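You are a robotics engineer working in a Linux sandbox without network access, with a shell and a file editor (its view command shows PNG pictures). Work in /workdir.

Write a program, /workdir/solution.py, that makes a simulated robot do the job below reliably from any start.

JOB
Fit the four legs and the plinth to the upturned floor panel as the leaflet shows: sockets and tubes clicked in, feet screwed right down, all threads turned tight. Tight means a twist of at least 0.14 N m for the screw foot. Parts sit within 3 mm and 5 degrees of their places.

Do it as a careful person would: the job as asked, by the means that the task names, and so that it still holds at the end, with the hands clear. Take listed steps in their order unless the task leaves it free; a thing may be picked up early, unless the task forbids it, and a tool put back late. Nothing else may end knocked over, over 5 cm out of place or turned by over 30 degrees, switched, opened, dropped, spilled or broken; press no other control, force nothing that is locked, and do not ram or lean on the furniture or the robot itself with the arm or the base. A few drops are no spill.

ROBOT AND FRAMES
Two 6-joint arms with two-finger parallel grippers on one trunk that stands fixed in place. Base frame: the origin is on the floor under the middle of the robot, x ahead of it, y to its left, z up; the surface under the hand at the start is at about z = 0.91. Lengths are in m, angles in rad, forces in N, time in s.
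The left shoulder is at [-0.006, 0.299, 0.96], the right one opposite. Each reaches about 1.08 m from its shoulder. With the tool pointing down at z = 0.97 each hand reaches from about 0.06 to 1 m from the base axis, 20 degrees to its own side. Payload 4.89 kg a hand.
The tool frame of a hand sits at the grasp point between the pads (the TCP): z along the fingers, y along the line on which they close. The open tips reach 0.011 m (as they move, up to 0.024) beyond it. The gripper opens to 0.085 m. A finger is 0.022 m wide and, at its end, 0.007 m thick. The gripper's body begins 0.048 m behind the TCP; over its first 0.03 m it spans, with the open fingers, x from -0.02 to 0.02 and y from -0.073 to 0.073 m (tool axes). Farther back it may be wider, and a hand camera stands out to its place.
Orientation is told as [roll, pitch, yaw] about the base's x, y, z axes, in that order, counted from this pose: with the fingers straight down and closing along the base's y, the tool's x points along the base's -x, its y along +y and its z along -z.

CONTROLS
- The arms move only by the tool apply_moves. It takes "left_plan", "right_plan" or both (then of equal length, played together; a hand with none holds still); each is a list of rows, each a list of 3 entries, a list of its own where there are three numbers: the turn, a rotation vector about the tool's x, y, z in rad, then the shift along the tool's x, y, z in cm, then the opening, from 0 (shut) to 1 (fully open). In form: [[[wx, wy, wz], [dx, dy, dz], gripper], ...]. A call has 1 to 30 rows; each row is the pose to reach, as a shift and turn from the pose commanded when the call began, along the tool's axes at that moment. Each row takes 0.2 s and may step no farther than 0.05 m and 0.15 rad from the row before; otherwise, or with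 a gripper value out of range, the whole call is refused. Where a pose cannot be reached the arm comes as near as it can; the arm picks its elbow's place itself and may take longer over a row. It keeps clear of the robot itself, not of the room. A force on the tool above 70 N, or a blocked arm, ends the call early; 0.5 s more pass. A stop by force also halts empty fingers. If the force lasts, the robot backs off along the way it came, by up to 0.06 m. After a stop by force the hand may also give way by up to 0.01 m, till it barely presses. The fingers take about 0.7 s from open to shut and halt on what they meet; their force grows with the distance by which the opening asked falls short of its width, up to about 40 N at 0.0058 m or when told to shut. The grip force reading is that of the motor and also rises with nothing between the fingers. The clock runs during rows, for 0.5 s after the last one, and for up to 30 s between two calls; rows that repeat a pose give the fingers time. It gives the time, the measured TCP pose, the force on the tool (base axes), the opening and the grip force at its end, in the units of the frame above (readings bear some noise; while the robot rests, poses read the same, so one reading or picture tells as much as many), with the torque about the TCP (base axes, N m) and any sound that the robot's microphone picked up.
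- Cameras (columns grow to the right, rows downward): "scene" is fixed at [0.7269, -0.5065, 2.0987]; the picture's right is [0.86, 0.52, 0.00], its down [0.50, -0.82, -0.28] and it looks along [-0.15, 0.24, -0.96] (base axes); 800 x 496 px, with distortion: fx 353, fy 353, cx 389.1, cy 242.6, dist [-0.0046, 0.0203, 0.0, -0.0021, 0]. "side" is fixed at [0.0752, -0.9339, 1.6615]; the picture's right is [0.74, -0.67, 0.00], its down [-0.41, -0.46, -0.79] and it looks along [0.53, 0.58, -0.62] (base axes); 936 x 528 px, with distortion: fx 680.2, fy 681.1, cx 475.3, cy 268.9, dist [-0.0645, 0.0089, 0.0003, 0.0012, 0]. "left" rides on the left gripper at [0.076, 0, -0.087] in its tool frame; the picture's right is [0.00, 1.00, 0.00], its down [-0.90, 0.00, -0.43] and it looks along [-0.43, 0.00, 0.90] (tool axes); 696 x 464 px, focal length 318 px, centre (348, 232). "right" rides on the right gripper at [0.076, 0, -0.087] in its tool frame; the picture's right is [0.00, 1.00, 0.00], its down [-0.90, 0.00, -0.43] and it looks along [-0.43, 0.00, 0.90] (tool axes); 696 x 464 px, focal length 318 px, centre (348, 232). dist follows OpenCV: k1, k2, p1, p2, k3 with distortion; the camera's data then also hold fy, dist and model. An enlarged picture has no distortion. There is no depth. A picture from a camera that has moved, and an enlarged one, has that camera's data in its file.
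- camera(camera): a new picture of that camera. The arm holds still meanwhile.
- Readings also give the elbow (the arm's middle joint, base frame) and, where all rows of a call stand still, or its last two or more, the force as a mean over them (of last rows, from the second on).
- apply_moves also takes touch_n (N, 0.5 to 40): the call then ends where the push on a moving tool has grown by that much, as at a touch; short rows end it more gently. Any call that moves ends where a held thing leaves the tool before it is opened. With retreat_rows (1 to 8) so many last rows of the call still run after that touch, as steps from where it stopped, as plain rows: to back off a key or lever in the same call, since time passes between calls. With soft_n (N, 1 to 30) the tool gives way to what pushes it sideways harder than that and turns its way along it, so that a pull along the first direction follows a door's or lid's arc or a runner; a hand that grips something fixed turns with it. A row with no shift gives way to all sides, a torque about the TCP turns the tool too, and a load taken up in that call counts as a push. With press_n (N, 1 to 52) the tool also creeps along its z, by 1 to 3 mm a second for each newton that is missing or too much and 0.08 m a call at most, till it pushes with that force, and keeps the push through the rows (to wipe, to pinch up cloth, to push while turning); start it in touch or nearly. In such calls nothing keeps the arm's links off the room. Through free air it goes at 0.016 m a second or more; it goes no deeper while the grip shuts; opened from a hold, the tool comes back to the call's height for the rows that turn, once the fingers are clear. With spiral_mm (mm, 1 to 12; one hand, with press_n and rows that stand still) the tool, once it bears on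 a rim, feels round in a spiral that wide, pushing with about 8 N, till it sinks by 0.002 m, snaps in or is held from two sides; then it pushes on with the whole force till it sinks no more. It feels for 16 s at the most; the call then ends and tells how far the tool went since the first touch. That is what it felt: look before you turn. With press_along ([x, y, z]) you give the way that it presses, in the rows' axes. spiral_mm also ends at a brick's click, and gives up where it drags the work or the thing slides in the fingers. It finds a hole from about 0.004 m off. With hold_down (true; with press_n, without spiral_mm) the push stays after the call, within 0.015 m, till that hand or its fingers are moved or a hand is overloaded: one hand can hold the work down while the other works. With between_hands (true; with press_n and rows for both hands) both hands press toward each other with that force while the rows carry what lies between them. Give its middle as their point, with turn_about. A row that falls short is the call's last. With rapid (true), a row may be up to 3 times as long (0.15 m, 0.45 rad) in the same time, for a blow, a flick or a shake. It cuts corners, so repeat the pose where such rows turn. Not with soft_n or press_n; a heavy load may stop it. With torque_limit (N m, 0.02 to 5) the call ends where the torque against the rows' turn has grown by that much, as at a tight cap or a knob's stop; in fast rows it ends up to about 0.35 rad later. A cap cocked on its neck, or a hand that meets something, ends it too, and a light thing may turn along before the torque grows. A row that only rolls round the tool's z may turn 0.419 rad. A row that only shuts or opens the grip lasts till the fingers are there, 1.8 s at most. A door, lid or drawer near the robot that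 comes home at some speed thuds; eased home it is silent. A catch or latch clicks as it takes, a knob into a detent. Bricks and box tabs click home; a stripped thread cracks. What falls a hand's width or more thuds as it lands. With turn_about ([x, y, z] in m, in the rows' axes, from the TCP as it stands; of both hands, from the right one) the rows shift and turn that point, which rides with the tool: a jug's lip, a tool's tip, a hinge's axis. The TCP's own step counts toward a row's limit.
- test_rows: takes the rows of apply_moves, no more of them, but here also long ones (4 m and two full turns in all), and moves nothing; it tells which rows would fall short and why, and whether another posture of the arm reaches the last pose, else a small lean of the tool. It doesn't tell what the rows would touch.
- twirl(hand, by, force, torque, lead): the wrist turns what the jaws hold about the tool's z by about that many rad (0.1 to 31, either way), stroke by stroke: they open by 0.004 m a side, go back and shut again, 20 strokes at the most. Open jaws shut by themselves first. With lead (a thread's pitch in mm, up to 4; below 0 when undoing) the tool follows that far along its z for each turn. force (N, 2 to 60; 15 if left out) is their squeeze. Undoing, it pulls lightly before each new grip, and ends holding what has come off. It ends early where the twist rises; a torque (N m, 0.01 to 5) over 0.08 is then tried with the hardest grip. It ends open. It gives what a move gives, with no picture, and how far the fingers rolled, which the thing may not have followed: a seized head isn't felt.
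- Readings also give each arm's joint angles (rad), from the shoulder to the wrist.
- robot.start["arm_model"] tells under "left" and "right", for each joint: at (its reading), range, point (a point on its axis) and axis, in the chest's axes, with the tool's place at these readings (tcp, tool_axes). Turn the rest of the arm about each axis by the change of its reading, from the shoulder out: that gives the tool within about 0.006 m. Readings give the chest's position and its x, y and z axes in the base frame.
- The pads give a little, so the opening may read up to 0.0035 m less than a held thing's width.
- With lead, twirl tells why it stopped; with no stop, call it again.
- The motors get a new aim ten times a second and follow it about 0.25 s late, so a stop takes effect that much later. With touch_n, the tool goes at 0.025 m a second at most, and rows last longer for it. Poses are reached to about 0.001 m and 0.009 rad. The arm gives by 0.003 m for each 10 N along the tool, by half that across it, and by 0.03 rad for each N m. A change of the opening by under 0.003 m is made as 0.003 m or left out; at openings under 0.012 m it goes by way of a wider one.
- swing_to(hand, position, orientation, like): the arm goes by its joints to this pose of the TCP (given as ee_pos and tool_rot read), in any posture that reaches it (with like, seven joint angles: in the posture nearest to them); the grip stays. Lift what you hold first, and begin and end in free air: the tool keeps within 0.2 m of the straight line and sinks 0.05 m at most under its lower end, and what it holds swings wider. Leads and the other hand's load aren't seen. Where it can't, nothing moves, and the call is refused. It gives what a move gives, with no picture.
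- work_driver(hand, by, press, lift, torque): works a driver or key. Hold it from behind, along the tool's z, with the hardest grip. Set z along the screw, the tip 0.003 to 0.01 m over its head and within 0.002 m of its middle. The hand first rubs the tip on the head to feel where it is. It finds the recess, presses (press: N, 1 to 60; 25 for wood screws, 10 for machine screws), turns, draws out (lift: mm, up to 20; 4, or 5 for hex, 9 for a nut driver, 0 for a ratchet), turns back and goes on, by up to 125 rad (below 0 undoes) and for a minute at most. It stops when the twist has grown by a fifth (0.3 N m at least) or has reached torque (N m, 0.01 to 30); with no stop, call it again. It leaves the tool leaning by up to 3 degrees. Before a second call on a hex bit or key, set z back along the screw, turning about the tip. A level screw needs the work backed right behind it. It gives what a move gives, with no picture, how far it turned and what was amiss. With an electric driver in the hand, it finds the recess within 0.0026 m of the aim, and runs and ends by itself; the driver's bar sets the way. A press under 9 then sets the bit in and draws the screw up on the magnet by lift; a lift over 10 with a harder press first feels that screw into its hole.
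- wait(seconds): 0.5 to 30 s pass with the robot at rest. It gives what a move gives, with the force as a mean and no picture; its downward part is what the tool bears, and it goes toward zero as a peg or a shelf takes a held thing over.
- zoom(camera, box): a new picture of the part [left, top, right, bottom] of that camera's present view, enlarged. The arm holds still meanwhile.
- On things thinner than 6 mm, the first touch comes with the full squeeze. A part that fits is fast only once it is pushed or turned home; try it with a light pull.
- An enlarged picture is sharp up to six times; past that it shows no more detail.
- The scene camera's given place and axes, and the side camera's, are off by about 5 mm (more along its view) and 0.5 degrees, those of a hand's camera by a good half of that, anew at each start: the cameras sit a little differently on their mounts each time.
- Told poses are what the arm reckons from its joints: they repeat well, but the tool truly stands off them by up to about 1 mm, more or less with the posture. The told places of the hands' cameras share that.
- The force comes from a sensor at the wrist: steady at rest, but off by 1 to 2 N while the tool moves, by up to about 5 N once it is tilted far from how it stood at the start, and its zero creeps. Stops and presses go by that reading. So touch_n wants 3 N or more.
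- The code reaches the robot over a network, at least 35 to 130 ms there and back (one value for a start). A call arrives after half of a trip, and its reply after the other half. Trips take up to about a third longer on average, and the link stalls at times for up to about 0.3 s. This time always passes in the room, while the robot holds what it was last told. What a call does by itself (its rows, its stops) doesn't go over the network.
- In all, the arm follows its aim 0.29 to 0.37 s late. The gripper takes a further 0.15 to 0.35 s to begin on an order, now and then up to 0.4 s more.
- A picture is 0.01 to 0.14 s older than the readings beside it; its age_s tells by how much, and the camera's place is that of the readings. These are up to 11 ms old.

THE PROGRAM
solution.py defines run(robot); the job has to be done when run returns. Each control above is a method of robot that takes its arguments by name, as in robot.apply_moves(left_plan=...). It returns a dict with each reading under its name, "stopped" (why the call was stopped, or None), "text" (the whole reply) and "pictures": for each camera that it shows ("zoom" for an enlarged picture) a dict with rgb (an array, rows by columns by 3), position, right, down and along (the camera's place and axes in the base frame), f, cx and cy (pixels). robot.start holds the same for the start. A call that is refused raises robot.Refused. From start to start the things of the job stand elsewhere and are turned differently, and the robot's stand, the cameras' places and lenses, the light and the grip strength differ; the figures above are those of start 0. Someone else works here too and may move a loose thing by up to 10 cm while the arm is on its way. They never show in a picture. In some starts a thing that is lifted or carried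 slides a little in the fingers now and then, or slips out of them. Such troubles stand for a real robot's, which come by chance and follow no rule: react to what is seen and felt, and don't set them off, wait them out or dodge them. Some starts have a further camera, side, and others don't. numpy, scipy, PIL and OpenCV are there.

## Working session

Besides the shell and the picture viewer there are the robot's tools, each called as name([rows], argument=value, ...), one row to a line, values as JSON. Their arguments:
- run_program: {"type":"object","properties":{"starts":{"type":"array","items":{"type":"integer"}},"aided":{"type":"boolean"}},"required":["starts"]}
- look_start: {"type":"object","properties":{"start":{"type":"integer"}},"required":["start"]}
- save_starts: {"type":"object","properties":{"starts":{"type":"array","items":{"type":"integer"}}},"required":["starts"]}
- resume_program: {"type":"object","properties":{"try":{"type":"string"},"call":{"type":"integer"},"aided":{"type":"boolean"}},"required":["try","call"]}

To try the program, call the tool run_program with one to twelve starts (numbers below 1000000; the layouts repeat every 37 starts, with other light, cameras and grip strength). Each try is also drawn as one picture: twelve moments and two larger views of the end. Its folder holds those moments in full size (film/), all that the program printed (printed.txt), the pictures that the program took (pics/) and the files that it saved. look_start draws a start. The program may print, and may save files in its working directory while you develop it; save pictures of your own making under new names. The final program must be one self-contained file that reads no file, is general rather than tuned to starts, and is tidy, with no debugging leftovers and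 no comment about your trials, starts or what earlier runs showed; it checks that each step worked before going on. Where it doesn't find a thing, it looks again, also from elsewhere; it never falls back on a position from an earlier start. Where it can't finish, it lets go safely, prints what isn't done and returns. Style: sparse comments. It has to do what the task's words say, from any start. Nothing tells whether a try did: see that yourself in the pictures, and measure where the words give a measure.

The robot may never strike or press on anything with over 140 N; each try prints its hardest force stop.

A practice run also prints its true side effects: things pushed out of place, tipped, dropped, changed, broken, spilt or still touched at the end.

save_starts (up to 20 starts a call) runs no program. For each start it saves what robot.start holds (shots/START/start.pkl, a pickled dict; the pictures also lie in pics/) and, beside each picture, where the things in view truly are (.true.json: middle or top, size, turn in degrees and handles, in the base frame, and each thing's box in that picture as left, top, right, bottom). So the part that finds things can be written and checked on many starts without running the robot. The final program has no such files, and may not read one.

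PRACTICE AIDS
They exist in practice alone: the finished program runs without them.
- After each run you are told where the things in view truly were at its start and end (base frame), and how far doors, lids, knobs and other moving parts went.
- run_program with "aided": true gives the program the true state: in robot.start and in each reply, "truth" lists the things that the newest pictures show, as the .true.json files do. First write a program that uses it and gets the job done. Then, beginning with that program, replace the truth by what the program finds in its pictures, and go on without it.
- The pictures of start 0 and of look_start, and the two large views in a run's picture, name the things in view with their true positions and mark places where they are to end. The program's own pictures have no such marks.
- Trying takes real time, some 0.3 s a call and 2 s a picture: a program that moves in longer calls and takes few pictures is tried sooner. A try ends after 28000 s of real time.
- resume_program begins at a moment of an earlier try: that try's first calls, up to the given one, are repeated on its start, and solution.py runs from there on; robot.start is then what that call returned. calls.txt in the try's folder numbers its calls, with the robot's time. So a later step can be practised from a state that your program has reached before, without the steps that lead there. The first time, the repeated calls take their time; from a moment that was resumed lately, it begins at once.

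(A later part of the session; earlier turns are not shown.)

View /workdir/pics/m.png

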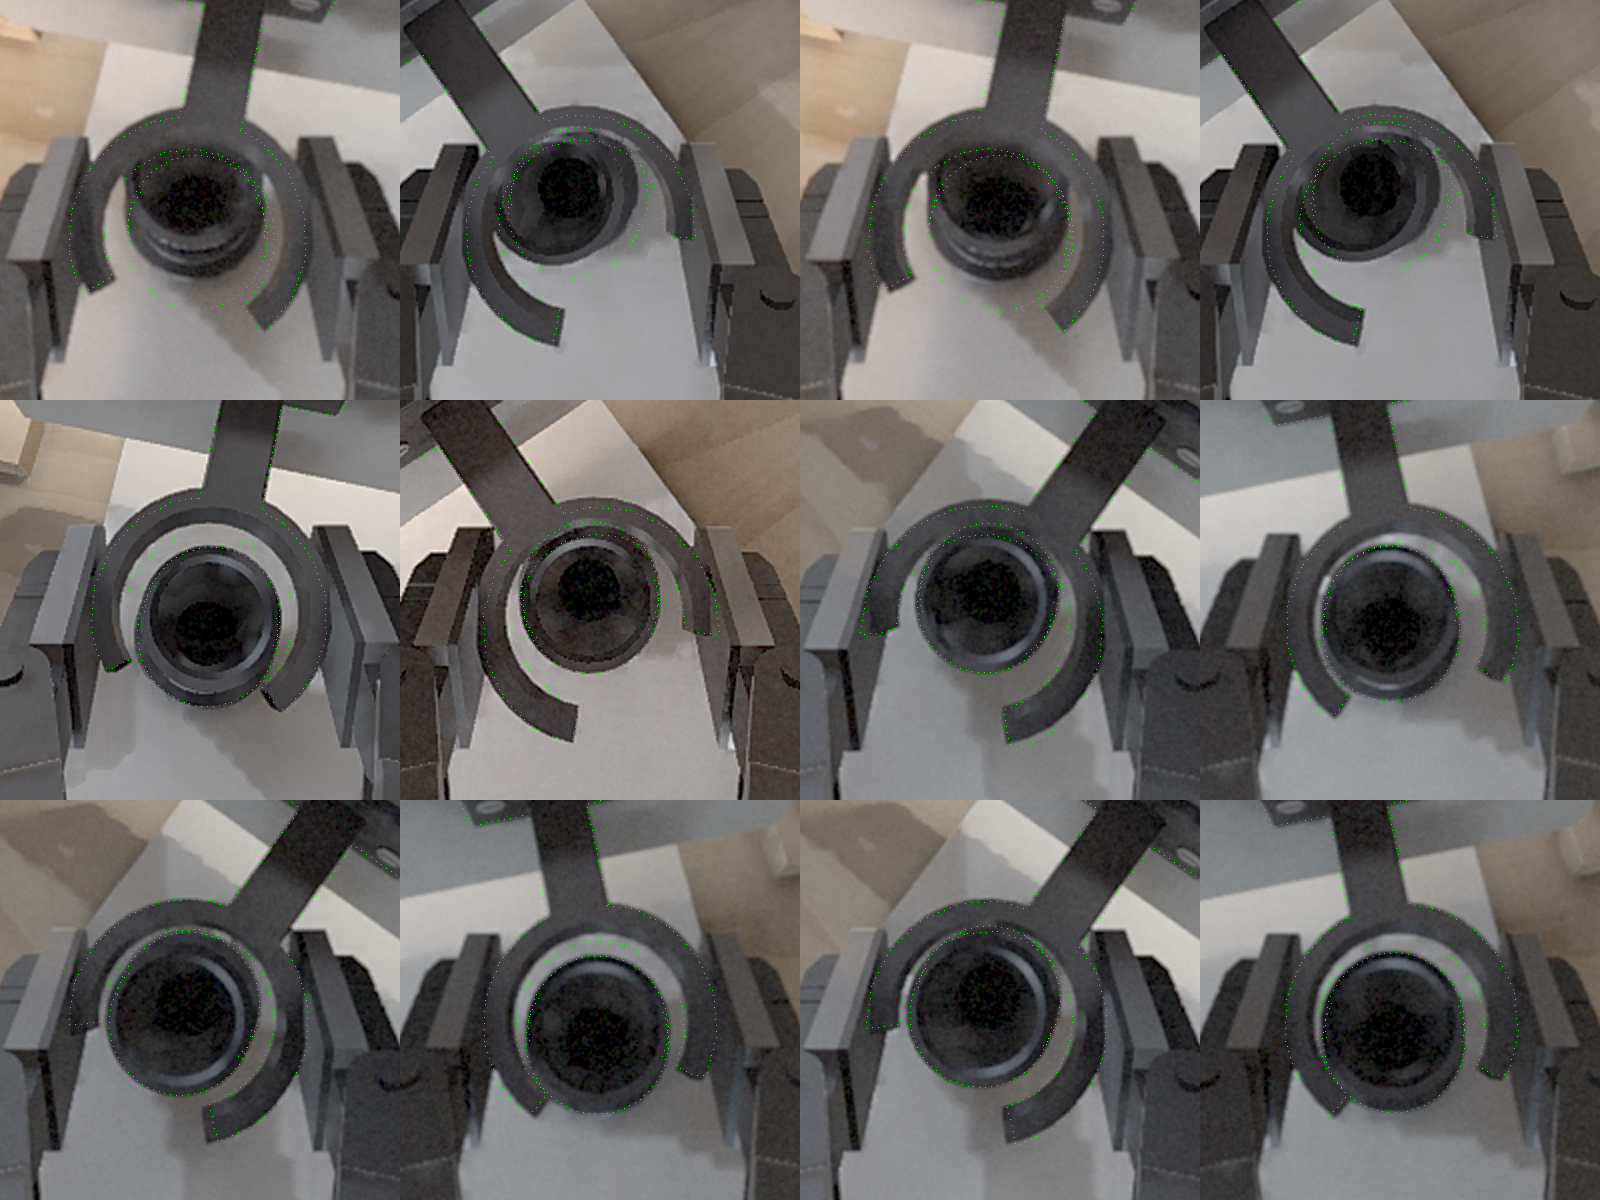

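```bash
cd /workdir && wc -l src/*.py && cat src/a_geometry.py src/b_arms.py
```

```text
  173 src/a_geometry.py
  146 src/b_arms.py
  431 src/c_vision.py
  220 src/d_cell.py
  142 src/e_survey.py
  327 src/f_parts.py
  138 src/g_feet.py
  242 src/h_plinth.py
   57 src/z_job.py
 1876 total
"""Fits sockets, tubes, plinth and feet to the upturned floor panel, in the leaflet's order."""
import itertools
from functools import cached_property

import cv2
import numpy as np
from scipy.spatial.transform import Rotation

EX, EY, EZ = np.eye(3)
rad = np.radians
norm = np.linalg.norm


class Mishap(Exception):
    """A step that did not work and may be tried again."""


# ---------------------------------------------------------------- geometry

def unit(v):
    return v / np.maximum(norm(v, axis=-1, keepdims=True), 1e-12)


def pose(p=(0, 0, 0), R=np.eye(3)):
    p = np.asarray(p, float)
    T = np.zeros(np.broadcast_shapes(p.shape[:-1], R.shape[:-2]) + (4, 4))
    T[..., :3, :3], T[..., :3, 3], T[..., 3, 3] = R, p, 1
    return T


def turn(axis, angle=1.0):
    v = np.asarray(angle, float)[..., None] * axis
    return pose(R=Rotation.from_rotvec(v.reshape(-1, 3)).as_matrix().reshape(v.shape + (3,)))


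def along(axis, distance):
    return pose(np.asarray(distance, float)[..., None] * axis)


def inv(T):
    return np.linalg.inv(T)


def place(T, points):
    return points @ np.swapaxes(T[..., :3, :3], -1, -2) + T[..., None, :3, 3]


def rotvec(T):
    return Rotation.from_matrix(T[..., :3, :3]).as_rotvec()


def axes(z, x):
    y = unit(np.cross(z, x))
    return np.stack(np.broadcast_arrays(np.cross(y, unit(z)), y, unit(z)), -1)


def heading(angle):
    return np.stack([np.cos(angle), np.sin(angle), np.zeros_like(angle)], -1)


def leaning(tilt, azimuth):
    return np.sin(tilt)[..., None] * heading(azimuth) + np.cos(tilt)[..., None] * EZ


def level(T):
    return pose(T[:3, 3]) @ turn(EZ, np.arctan2(T[1, 0], T[0, 0]))


def grid(*ranges):
    return np.stack(np.meshgrid(*ranges, indexing='ij'), -1).reshape(-1, len(ranges)).astype(float)


def span(half, step):
    n = round(half / step)
    return np.arange(-n, n + 1) * step


class Solid:
    """A box (three half sizes) or an upright cylinder (radius, half height)."""

    def __init__(self, centre, half):
        self.centre, self.half = np.array(centre, float), np.array(half, float)
        if len(half) == 3:
            self.corners = self.centre + grid([-1, 1], [-1, 1], [-1, 1]) * self.half
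        else:
            rim = heading(np.arange(32) * np.pi / 16) * half[0] * 1.003
            self.corners = self.centre + np.r_[rim - half[1] * EZ, rim + half[1] * EZ]

    def distance(self, points):
        x, y, z = (np.abs(points[..., i] - self.centre[i]) for i in range(3))
        sides = [q - h for q, h in zip((x, y, z) if len(self.half) == 3 else (np.sqrt(x * x + y * y), z), self.half)]
        return np.sqrt(sum(np.maximum(q, 0) ** 2 for q in sides)) + np.minimum(np.maximum.reduce(sides), 0)


class Shape:
    """Solids to keep clear of, convex pieces to be seen, and the tone that they are told by."""

    def __init__(self, name, solids, tone='dark', pieces=None, mouths=(), facing=0):
        self.name, self.solids, self.tone, self.facing = name, solids, tone, facing
        self.mouths = [Shape('mouth', [Solid((0, 0, z), (r, 0))], 'hole', facing=1 if z else -1) for r, z in mouths]
        self.pieces = pieces or [s.corners for s in solids]
        self.corners = np.concatenate(self.pieces)
        self.middle = (self.corners.min(0) + self.corners.max(0)) / 2
        self.height = self.corners[:, 2].max()

    def distance(self, points):
        return np.min([s.distance(points) for s in self.solids], 0)

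    @cached_property
    def balls(self):
        balls = []
        for s in self.solids:
            r = min(s.half.min(), 0.008)
            sizes = s.half[[0, 0, 1]] if len(s.half) == 2 else s.half
            points = s.centre + grid(*[np.linspace(r - h, h - r, 1 + int(min(h, 0.1) / 0.008)) for h in sizes])
            points = np.unique(points[s.distance(points) < -0.6 * r].round(5), axis=0)
            balls.append(np.c_[points, np.full(len(points), r)])
        return np.concatenate(balls)


class Body:
    def __init__(self, shape, T):
        self.shape, self.T = shape, T
        self.score = 0

    @property
    def middle(self):
        return place(self.T, self.shape.middle[None])[0]

    def distance(self, points):
        return self.shape.distance(place(inv(self.T), points))


def turned(name, *sections, mouths=()):
    return Shape(name, [Solid((0, 0, (a + b) / 2), (r, (b - a) / 2)) for r, a, b in sections], mouths=mouths)


def clip_pieces(side):
    arc = heading(rad(np.linspace(-130, 130, 14)))
    ring = [np.array([d * r + z * EZ for d in arc[i:i + 2] for r in (0.0172, 0.021) for z in (-0.008, 0.008)])
            for i in range(13)]
    mount = [Solid((0.036, 0, 0), (0.016, 0.006, 0.006)), Solid((0.0525, 0, 0), (0.0015, 0.020, 0.014))]
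    return [piece + side * CLIP_Y * EY + CLIP_Z * EZ for piece in ring + [s.corners for s in mount]]


# Parts have their origin at the end that goes in first. The panel's origin is the middle of its
# top, x towards FRONT. The plinth's lies under the point between its clips, x towards its board.
TABLE_Z, TRAY_Z, PANEL_Z = 0.910, 0.919, 0.937
HOLES = np.array([(x, y, 0) for x in (0.0448, -0.1055) for y in (0.130, -0.130)])
CLIP_Y, CLIP_Z, BOARD_X, BOARD_TOP = 0.130, 0.0705, 0.062, 0.145
SOCKET = turned('socket', (0.0071, 0, 0.012), (0.028, 0.012, 0.017), (0.02075, 0.017, 0.043), mouths=[(0.0161, 0.043)])
TUBE = turned('tube', (0.0155, 0, 0.114), mouths=[(0.012, 0), (0.012, 0.114)])
FOOT = turned('foot', (0.01165, 0, 0.020), (0.01575, 0.020, 0.037), (0.024, 0.037, 0.051))
LEG = turned('leg', (0.028, 0.0015, 0.0065), (0.02075, 0.0065, 0.0325), (0.0155, 0.0325, 0.12), mouths=[(0.012, 0.12)])
PARTS = (SOCKET, TUBE, FOOT)
SEAT = {SOCKET: -0.0105, TUBE: 0.006, FOOT: 0.0995}
THREAD, PITCH = 0.0093, 0.003
PANEL = Shape('panel', [Solid((0, 0, -0.009), (0.150, 0.182, 0.009))], 'grey')
BORE = Shape('hole', [Solid((0, 0, 0), (0.0075, 0))], 'hole')
BORES = Shape('holes', [Solid(h, (0.0075, 0)) for h in HOLES], 'hole')
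BOARD = Shape('board', [Solid((BOARD_X, 0, BOARD_TOP / 2), (0.008, 0.2, BOARD_TOP / 2))], 'grey')
CLIP = {side: Shape('clip', [Solid((0, side * CLIP_Y, CLIP_Z), (0.0205, 0.008)),
                             Solid((0.036, side * CLIP_Y, CLIP_Z), (0.018, 0.006, 0.006))], pieces=clip_pieces(side))
        for side in (1, -1)}
PLINTH = (BOARD, CLIP[1], CLIP[-1])
TRAY = Shape('tray', [Solid((0, 0, -0.0045), (0.1675, 0.4, 0.0045))]
             + [Solid((x, y, 0.009), (0.025, 0.08, 0.009)) for x in (0.123, -0.098) for y in (0.305, -0.305)]
             + [Solid((0.012, y, 0.011), (0.011, 0.011)) for y in (0.26, 0.35, -0.26, -0.35)], 'wood')
STAND = Shape('stand', [Solid((BOARD_X, 0, -0.005), (0.04, 0.2, 0.005)), Solid((BOARD_X, 0, 0.01), (0.035, 0.08, 0.012))], 'wood')
LEAFLET = Shape('leaflet', [Solid((0.01, 0, 0.145), (0.02, 0.22, 0.155))], 'grey')
SHELF = Body(Shape('shelf', [Solid((0, 0, 0), (0.2, 0.6, 0.05))], 'wood'), pose((0, 0, 0.80)))
UNSEEN = Body(Shape('unseen', [Solid((0, 0, 0), (0.5, 1, 0.08))]), pose((0.85, 0, 0.99)))


# ---------------------------------------------------------------- arms

SHOULDER = np.array([0.06, -0.42, 0.96])
UPPER_ARM, FOREARM, WRIST_SIDE, WRIST_OUT, WRIST_TO_TCP = 0.425, 0.392, 0.134, 0.1, 0.242
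JOINT_LOW = np.array([-1.4, -1.0, 0.14, -1.0, 0.25, -3.02])
JOINT_HIGH = np.array([1.6, 1.9, 2.75, 4.6, 2.85, 3.02])
FULL_GAP = 0.085
PADDING = np.array([1, 1, 1, 1.25])


def tip_reach(gap):
    return np.interp(gap, [0.02, 0.041, 0.049, 0.061, 0.072, 0.085], [0.0245, 0.023, 0.022, 0.019, 0.016, 0.011])


def finger_balls(gap, side):
    tip, inner = tip_reach(gap), gap / 2
    pad = [(inner + 0.002, tip - d, 0.002) for d in (0.002, 0.010, 0.019, 0.028, 0.036)]
    back = [(inner + 0.005, tip - 0.002, 0.002)] + [(inner + 0.0115, tip - d, 0.002) for d in (0.008, 0.020, 0.032)]
    links = [(inner + 0.022, tip - 0.050, 0.010), (inner / 2 + 0.040, -0.072, 0.011)]
    return np.array([(x, side * y, z, r) for y, z, r in pad + back for x in (-0.009, 0, 0.009)]
                    + [(x, side * y, z, r) for y, z, r in links for x in (-0.009, 0.009)])


def hand_balls(gap):
    palm = [(x, y, -0.061, 0.013) for x in (-0.009, 0.009) for y in (-0.03, -0.01, 0.01, 0.03)]
    palm += [(x, side * (gap / 2 + y), z, 0.006) for x in (-0.013, 0, 0.013) for side in (1, -1) for y, z in ((0.004, -0.034), (0, -0.044))]
    body = [(0, 0, -0.112, 0.041)] + [(0, 0, -z, 0.046) for z in (0.145, 0.18, 0.21, 0.245, 0.27)]
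    camera = [(0.082, y, -0.096, 0.028) for y in (-0.008, 0.008)] + [(0.055, 0, -0.12, 0.022)]
    return np.r_[finger_balls(gap, 1), finger_balls(gap, -1), palm + body + camera]


class Arm:
    def __init__(self, name, reading):
        self.name, self.side = name, 1 if name == 'left' else -1
        self.mirror = np.array([1, -self.side, 1])
        self.shoulder = SHOULDER * self.mirror
        self.opening, self.load, self.width, self.lens = FULL_GAP, [], 0, np.zeros(6)
        self.read(reading)

    def read(self, reading):
        R = Rotation.from_euler('xyz', reading[self.name + '_tool_rot']).as_matrix() * [-1, 1, -1]
        self.T = pose(reading[self.name + '_ee_pos'], R)
        self.gap = reading[self.name + '_finger_gap']
        self.force = np.array(reading[self.name + '_wrist_force'])
        self.torque = np.array(reading[self.name + '_wrist_torque'])

    def solve(self, T):
        """The joint angles for tool poses, and whether these are within reach."""
        x, z, p = (T[..., :3, i] * self.mirror for i in (0, 2, 3))
        wrist = p - WRIST_TO_TCP * z - SHOULDER
        far = np.maximum(np.hypot(wrist[..., 0], wrist[..., 1]), WRIST_SIDE)
        pan = np.arctan2(wrist[..., 1], wrist[..., 0]) - np.arcsin(WRIST_SIDE / far)
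        ahead = heading(pan)
        pitch = np.arctan2(-(z * ahead).sum(-1), -z[..., 2])
        out = np.cos(pitch)[..., None] * ahead - np.sin(pitch)[..., None] * EZ
        wrist = wrist - WRIST_OUT * out
        u, v = (wrist * ahead).sum(-1), wrist[..., 2]
        elbow = np.arccos(np.clip((u * u + v * v - UPPER_ARM ** 2 - FOREARM ** 2) / (2 * UPPER_ARM * FOREARM), -1, 1))
        lift = np.arctan2(u, v) - np.arctan2(FOREARM * np.sin(elbow), UPPER_ARM + FOREARM * np.cos(elbow))
        swing = np.arccos(np.clip((z * np.cross(EZ, ahead)).sum(-1), -1, 1))
        roll = np.arctan2(-(np.cross(z, out) * x).sum(-1), -(out * x).sum(-1))
        q = np.stack([pan, lift, elbow, lift + elbow - pitch, swing, roll], -1)
        return q, ((q > JOINT_LOW) & (q < JOINT_HIGH)).all(-1)

    def forward(self, q):
        """The tool poses for joint angles, and balls that fill the arm's links."""
        pan, lift, elbow, bend, swing, roll = np.moveaxis(q, -1, 0)
        across, pitch = heading(pan + np.pi / 2), lift + elbow - bend
        joint = SHOULDER + UPPER_ARM * leaning(lift, pan)
        end = joint + FOREARM * leaning(lift + elbow, pan)
        out = leaning(pitch + np.pi / 2, pan)
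        wrist = end + WRIST_SIDE * across + WRIST_OUT * out
        z = np.cos(swing)[..., None] * across - np.sin(swing)[..., None] * leaning(pitch, pan)
        x = -np.cos(roll)[..., None] * out - np.sin(roll)[..., None] * np.cross(z, out)
        links = [(SHOULDER + 0.138 * across, joint + 0.138 * across, 0.068, 6), (joint, joint, 0.075, 1),
                 (joint, end, 0.052, 9), (end - 0.015 * across, end + 0.09 * across, 0.05, 4),
                 (wrist - 0.125 * out, wrist - 0.04 * out, 0.05, 3)]
        balls = [np.concatenate([(a + t * (b - a)) * self.mirror, np.full(pan.shape + (1,), r)], -1)
                 for a, b, r, n in links for t in np.linspace(0, 1, n)]
        return pose((wrist + WRIST_TO_TCP * z) * self.mirror, axes(z * self.mirror, x * self.mirror)), np.stack(balls, -2)

    def balls(self, T, gap, load=()):
        local = np.concatenate([hand_balls(gap)] + [np.c_[place(b.T, b.shape.balls[:, :3]), b.shape.balls[:, 3]] for b in load])
        hand = np.concatenate([place(T, local[:, :3]), np.broadcast_to(local[:, 3:], T.shape[:-2] + (len(local), 1))], -1)
        return hand, self.forward(self.solve(T)[0])[1]

    def bulk(self, T=None):
        return np.concatenate(self.balls(self.T if T is None else T, self.gap, self.load))

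    def clearance(self, T, gap, bodies, bulk=None, load=()):
        """The least distance to the bodies, the table and the other arm's bulk; -1 out of reach."""
        shape, T = T.shape[:-2], T.reshape(-1, 4, 4)
        result = np.full(len(T), -1.0)
        within = np.flatnonzero(self.solve(T)[1])
        for part in np.array_split(within, 1 + len(within) // 400) if len(within) else ():
            hand, links = self.balls(T[part], gap, load)
            balls = np.concatenate([hand, links], 1)
            low, high = (balls[..., :3] - balls[..., 3:]).min(0) - 0.03, (balls[..., :3] + balls[..., 3:]).max(0) + 0.03
            least = np.where(balls[..., 0] > 0.3, balls[..., 2] - TABLE_Z - balls[..., 3], 1).min(1)
            least = np.minimum(least, ball_gap(hand[:, hand[0, :, 3] > 0.02], links[:, :15]))
            for body in bodies:
                corners = place(body.T, body.shape.corners)
                near = balls[:, ((high > corners.min(0)) & (low < corners.max(0))).all(1)]
                if near.size:
                    least = np.minimum(least, (body.distance(near[..., :3]) - near[..., 3]).min(1))
            if bulk is not None:
                near = ((high[:, None] + 0.04 > bulk[:, :3] - bulk[:, 3:]) & (low[:, None] - 0.04 < bulk[:, :3] + bulk[:, 3:])).all(2)
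                if near.any():
                    least = np.minimum(least, ball_gap(balls[:, near.any(1)] * PADDING, bulk[None, near.any(0)] * PADDING) - 0.005)
            result[part] = np.minimum(least, 0.03)
        return result.reshape(shape)

    def trace(self, waypoints):
        """Rows for a way that is straight in the joints between the waypoints."""
        q = self.solve(np.array(waypoints))[0]
        fine = np.concatenate([np.linspace(a, b, 60) for a, b in zip(q, q[1:])])
        T = self.forward(fine)[0]
        steps = inv(T[:-1]) @ T[1:]
        rows = np.r_[0, np.cumsum(np.maximum(norm(steps[:, :3, 3], axis=1) / 0.046, norm(rotvec(steps), axis=1) / 0.135))]
        marks = np.linspace(0, rows[-1], 2 * max(1, int(np.ceil(rows[-1]))) + 1)
        return self.forward(np.stack([np.interp(marks, rows, joint) for joint in fine.T], -1))[0]

    def raised(self, T, height):
        """The pose that much higher, drawn towards the shoulder as far as the reach asks."""
        inward = unit((self.shoulder - T[:3, 3]) * [1, 1, 0])
        options = along(inward, np.arange(0, 0.3, 0.015)) @ along(EZ, height) @ T
        return options[self.solve(options)[1].argmax()]

    @property
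    def rest(self):
        return pose((0.36, 0.56 * self.side, 1.26), axes(-EZ, -EX))


def ball_gap(a, b):
    pa, pb = a[..., :3], b[..., :3]
    square = (pa * pa).sum(-1)[..., None] + (pb * pb).sum(-1)[..., None, :] - 2 * pa @ np.swapaxes(pb, -1, -2)
    return (np.sqrt(np.maximum(square, 0)) - a[..., 3:] - b[..., None, :, 3]).min((-1, -2))


def line(a, b, step=0.04, angle=0.13):
    change = inv(a) @ b
    count = max(norm(change[:3, 3]) / step, norm(rotvec(change)) / angle, 1)
    t = np.linspace(0, 1, int(np.ceil(count)) + 1)[1:]
    return a @ along(change[:3, 3], t) @ turn(rotvec(change), t)
```

```bash
cd /workdir && cat src/d_cell.py src/z_job.py
```

```text
# ---------------------------------------------------------------- moving and looking

class Cell:
    """The robot and what is known of its surroundings."""

    def __init__(self, robot):
        self.robot = robot
        self.arms = [Arm(name, robot.start) for name in ('left', 'right')]
        self.fixed_cameras = [name for name in ('scene', 'side') if name in robot.start['pictures']]
        self.furniture = {SHELF.shape: SHELF}
        self.panel = self.plinth = None
        self.loose, self.disturbed, self.tried = [], [], []
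        self.fitted = {shape: set() for shape in PARTS}
        self.secured = set()
        self.plinth_fitted = self.shifted = False
        self.sounds = ''

    def other(self, arm):
        return self.arms[arm is self.arms[0]]

    def seat(self, shape, hole):
        return self.panel @ pose(HOLES[hole] + SEAT[shape] * EZ)

    def legs(self, skip=()):
        return [Body(shape, self.seat(shape, hole)) for shape in PARTS for hole in self.fitted[shape]
                if (shape, hole) not in skip]

    def plinth_seat(self):
        return self.panel @ along(EX, HOLES[0, 0])

    def plinth_bodies(self):
        T = self.plinth_seat() if self.plinth_fitted else self.plinth
        return [] if T is None else [Body(shape, T) for shape in PLINTH]

    def bodies(self, skip=()):
        if self.panel is None:
            return [SHELF, UNSEEN]
        known = list(self.furniture.values()) + [Body(PANEL, self.panel)] + self.legs(skip) + self.loose + self.plinth_bodies()
        return [b for b in known if b not in skip and b.shape not in skip]

    def play(self, plans, **options):
        """Runs tool poses for one or both arms; tells why they were stopped, if they were."""
        done, count = 0, len(next(iter(plans.values())))
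        while done < count:
            changes = {arm: inv(arm.T) @ np.asarray(poses[done:done + 30]) for arm, poses in plans.items()}
            angles = np.max([norm(rotvec(c), axis=1) for c in changes.values()], 0)
            rows = max(1, np.argmax(np.r_[angles > 2.7, True]))
            arguments = {arm.name + '_plan': [[rotvec(T).tolist(), (100 * T[:3, 3]).tolist(), min(arm.opening / FULL_GAP, 1)]
                                              for T in c[:rows]] for arm, c in changes.items()}
            try:
                reply = self.robot.apply_moves(**arguments, **options)
            except self.robot.Refused as refusal:
                raise Mishap(f'a move was refused: {refusal}')
            self.note(reply)
            if reply['stopped']:
                return reply['stopped']
            done += rows
        return None

    def note(self, reply):
        for arm in self.arms:
            arm.read(reply)
        self.sounds += ' '.join(text for text in reply['text'].splitlines() if 'heard' in text)

    def move(self, arm, T, step=0.04, **options):
        return self.play({arm: line(arm.T, T, step)}, **options)

    def grip(self, opening, *arms):
        for arm in arms:
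            arm.opening = float(opening)
        self.play({arm: [arm.T] for arm in arms})

    def route(self, arm, goal, skip=()):
        bodies, bulk = self.bodies(skip), self.other(arm).bulk()
        gap = arm.gap if arm.load else max(arm.gap, arm.opening)

        def room(T):
            return arm.clearance(T, gap, bodies, bulk, arm.load)

        ends = np.array([arm.T, goal])
        margins = np.minimum(room(ends) - 0.002, 0.02)
        if margins[1] < -0.5:
            return None
        heights = (0, 0.05, 0.11, 0.18, 0.26)
        ways = [[arm.T] + [arm.raised(T, h) for T, h in zip(ends, pair) if h] + [goal]
                for pair in sorted(itertools.product(heights, heights), key=sum)]
        ways += [[arm.T, arm.raised(arm.T, h), pose((x, y * arm.side, 1.28), arm.rest[:3, :3]), arm.raised(goal, h), goal]
                 for h in (0.06, 0.15) for x, y in ((0.5, 0.3), (0.5, 0.05), (0.36, 0.56))]
        for wanted in (0.02, 0.008):
            for way in ways:
                T = arm.trace(way)
                away = norm(T[:, None, :3, 3] - ends[:, :3, 3], axis=2)
                if (room(T[1:]) >= np.minimum((margins + 0.15 * away).min(1), wanted)[1:]).all():
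                    return T[2::2]
        return None

    def travel(self, arm, goal, skip=()):
        for _ in range(4):
            rows = self.route(arm, goal, skip)
            if rows is None and self.clear_away(self.other(arm)):
                rows = self.route(arm, goal, skip)
            stopped = rows is not None and self.play({arm: rows})
            if stopped:
                raise Mishap(f'the {arm.name} hand was stopped on its way: {stopped}')
            miss = inv(goal) @ arm.T
            if norm(miss[:3, 3]) < 0.008 and norm(rotvec(miss)) < 0.04:
                return
            if not self.make_way(arm):
                break
        raise Mishap(f'no free way for the {arm.name} hand')

    def make_way(self, arm):
        """Moves a hemmed-in hand a little in the direction that frees it most."""
        shifts = unit(grid([0, -1, 1], [0, -1, 1], [0, 1]))
        T = pose(shifts * np.array([0.015, 0.03, 0.06])[:, None, None]) @ arm.T
        room = arm.clearance(T, arm.gap, self.bodies(), self.other(arm).bulk(), arm.load)
        best = np.where(room.min(0) > room[0, 0] - 0.002, room.sum(0), -9).argmax()
        log('make way', shifts[best], 1e3 * room[:, best], 1e3 * room[0, 0])
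        return best > 0 and not self.move(arm, T[-1, best], 0.02)

    def clear_away(self, arm):
        if arm.load or norm(arm.T[:3, 3] - arm.rest[:3, 3]) < 0.02:
            return False
        for _ in range(3):
            rows = self.route(arm, arm.rest)
            if rows is not None and not self.play({arm: rows}) and norm(arm.T[:3, 3] - arm.rest[:3, 3]) < 0.02:
                return True
            if not self.make_way(arm):
                break
        return False

    def picture(self, arm):
        return Picture(self.robot.camera(camera=arm.name)['pictures'][arm.name], arm, self.other(arm))

    def overview(self):
        return [Picture(self.robot.camera(camera=name)['pictures'][name]) for name in self.fixed_cameras]

    def look(self, arm, target, offset, across=None, pitch=0.2):
        """A picture of the target from about that offset, its long side best along across."""
        inward = unit((arm.shoulder - target) * [1, 1, 0])
        g = grid(np.arange(0, 0.36, 0.03), [0, 0.04, 0.09, -0.04], np.arange(24) * np.pi / 12)
        eyes = target + offset + g[:, :1] * inward + g[:, 1:2] * EZ
        cameras = pose(eyes, axes(target - eyes, heading(g[:, 2]))) @ turn(EX, -pitch)
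        tools = cameras @ inv(CAMERA)
        q, within = arm.solve(tools)
        cost = 12 * (g[:, 0] + np.abs(g[:, 1])) + 0.25 * np.abs(q - arm.solve(arm.T)[0]).max(1) + 2 * (1 + tools[:, 2, 2])
        if across is not None:
            cost += 2 * (1 - np.abs(cameras[:, :3, 0] @ across))
        order = [i for i in np.argsort(cost) if within[i]]
        other = self.other(arm)
        room = arm.clearance(tools[order], max(arm.gap, arm.opening), self.bodies(), other.bulk(None if other.load else other.rest), arm.load)
        if not (room > 0.02).any():
            return None
        self.travel(arm, tools[order[np.argmax(room > 0.02)]])
        return self.picture(arm)

    def views(self, arm, target, offsets, **options):
        pictures = [self.look(arm, target, np.array(offset), **options) for offset in offsets]
        return [p for p in pictures if p]

    def watch(self, arm, points, side_on, hiding):
        """Two pictures from different sides of points that lie at the other hand."""
        target, other = points.mean(0), self.other(arm)
        g = grid(np.arange(24) * np.pi / 12, rad([42, 58]), [0.19, 0.26])
        eyes = target + g[:, 2:] * leaning(g[:, 1], g[:, 0])
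        rays = (points + np.linspace(0.03, 0.9, 22)[:, None, None, None] * (eyes[:, None] - points)).reshape(-1, 3)
        hand = other.balls(other.T, other.gap)[0]
        hand = hand[hand[:, 3] > 0.005]
        blocked = (norm(rays[:, None] - hand[:, :3], axis=2) < hand[:, 3] + 0.004).any(1)
        for body in hiding:
            blocked |= body.distance(rays) < 0.002
        hidden = blocked.reshape(22, len(eyes), -1).any(0).mean(1)
        i, roll = (grid(range(len(eyes)), np.arange(18) * np.pi / 9)).T
        i = i.astype(int)
        tools = pose(eyes[i], axes(target - eyes[i], heading(roll))) @ turn(EX, -0.2) @ inv(CAMERA)
        q, within = arm.solve(tools)
        cost = 5 * hidden[i] + 8 * g[i, 2] + 1 + tools[:, 2, 2] + np.where(within, 0, np.inf)
        cost[within] += np.where(arm.clearance(tools[within], max(arm.gap, arm.opening), self.bodies(), other.bulk()) > 0.018, 0, np.inf)
        bearing, pictures = heading(g[i, 0]), []
        liking = 2 * (1 - np.abs(bearing @ side_on))
        for _ in range(6):
            total = cost + liking + 0.3 * np.abs(q - arm.solve(arm.T)[0]).max(1)
            best = total.argmin()
            if total[best] == np.inf or len(pictures) == 2:
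                break
            cost[i == i[best]] = np.inf
            if self.route(arm, tools[best]) is not None:
                self.travel(arm, tools[best])
                pictures.append(self.picture(arm))
                liking = 3 * (bearing @ bearing[best]) ** 2
        self.clear_away(arm)
        return pictures

    def locate_panel(self):
        """Finds the panel and calibrates the hand cameras on it."""
        for arm in self.arms:
            self.clear_away(arm)
        middle = pose((0.68, 0, PANEL_Z))
        overview = self.overview()
        for attempt in range(3):
            pictures = self.views(self.arms[attempt % 2], middle[:3, 3], [(-0.2, 0, 0.45)], across=EY) if attempt else overview[:1]
            panel, score = find_panel(pictures, middle, 0.3, np.pi / 2)
            if score < 0.4:
                continue
            pictures = []
            for arm in self.arms:
                self.clear_away(self.other(arm))
                for azimuth, back, height in ((0, 0.2, 0.24), (0, 0.06, 0.30), (1.4, 0.08, 0.26), (-1.4, 0.08, 0.26)):
                    ahead = heading(azimuth * arm.side)
                    pictures += self.views(arm, panel[:3, 3] - 0.03 * EX, [height * EZ - back * ahead], across=np.cross(EZ, ahead), pitch=0.1)
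            panel, _ = find_panel(pictures, panel, 0.03, 0.1)
            panel = max((panel, panel @ turn(EZ, np.pi)), key=lambda T: blue_bar(pictures, T))
            panel, agreement = calibrate(pictures, panel)
            if agreement > 0.5:
                self.panel = panel
                self.furniture[LEAFLET] = Body(LEAFLET, find_leaflet(overview, panel))
                return
        raise Mishap('the panel was not found')


# ---------------------------------------------------------------- the job

class Job(Carrier):

    def recover(self):
        """Gets the hands free and away from the work after a mishap."""
        for arm in self.arms:
            if arm.load and abs(arm.gap - arm.width) > 0.004:
                arm.load = []
                self.disturbed.append(arm.T[:3, 3])
            if not arm.load and arm.opening == 0:
                self.grip(arm.gap + 0.014, arm)
        for arm in self.arms:
            if arm.T[2, 3] < 1.15:
                self.move(arm, along(EZ, 0.05) @ arm.T if arm.load else arm.T @ along(EZ, -0.04), 0.01, touch_n=15)

    def persist(self, step, done, mishaps):
        for _ in range(4 * mishaps):
            if done():
                return
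            try:
                step()
            except Mishap as mishap:
                print(f'Trying again: {mishap}.')
                self.recover()
                mishaps -= 1
                if not mishaps:
                    break
        if not done():
            raise Mishap('too many tries')

    def advance(self, shape):
        for arm in self.arms:
            if arm.load:
                return self.lay_down(arm)
        standing = [hole for hole in self.fitted[shape] if (shape, hole) not in self.secured]
        if not standing:
            self.fit_next(shape)
        elif shape is FOOT:
            self.screw_down(standing[0])
        elif self.press_home(shape, standing[0]):
            self.secured.add((shape, standing[0]))

    def fit_all(self, shape):
        self.persist(lambda: self.advance(shape), lambda: all((shape, h) in self.secured for h in range(len(HOLES))), 10)


def run(robot):
    job = Job(robot)
    job.take_stock()
    job.fit_all(SOCKET)
    job.fit_all(TUBE)
    job.persist(job.advance_plinth, lambda: job.plinth_fitted, 5)
    job.fit_all(FOOT)
    for arm in job.arms:
        job.clear_away(arm)
```

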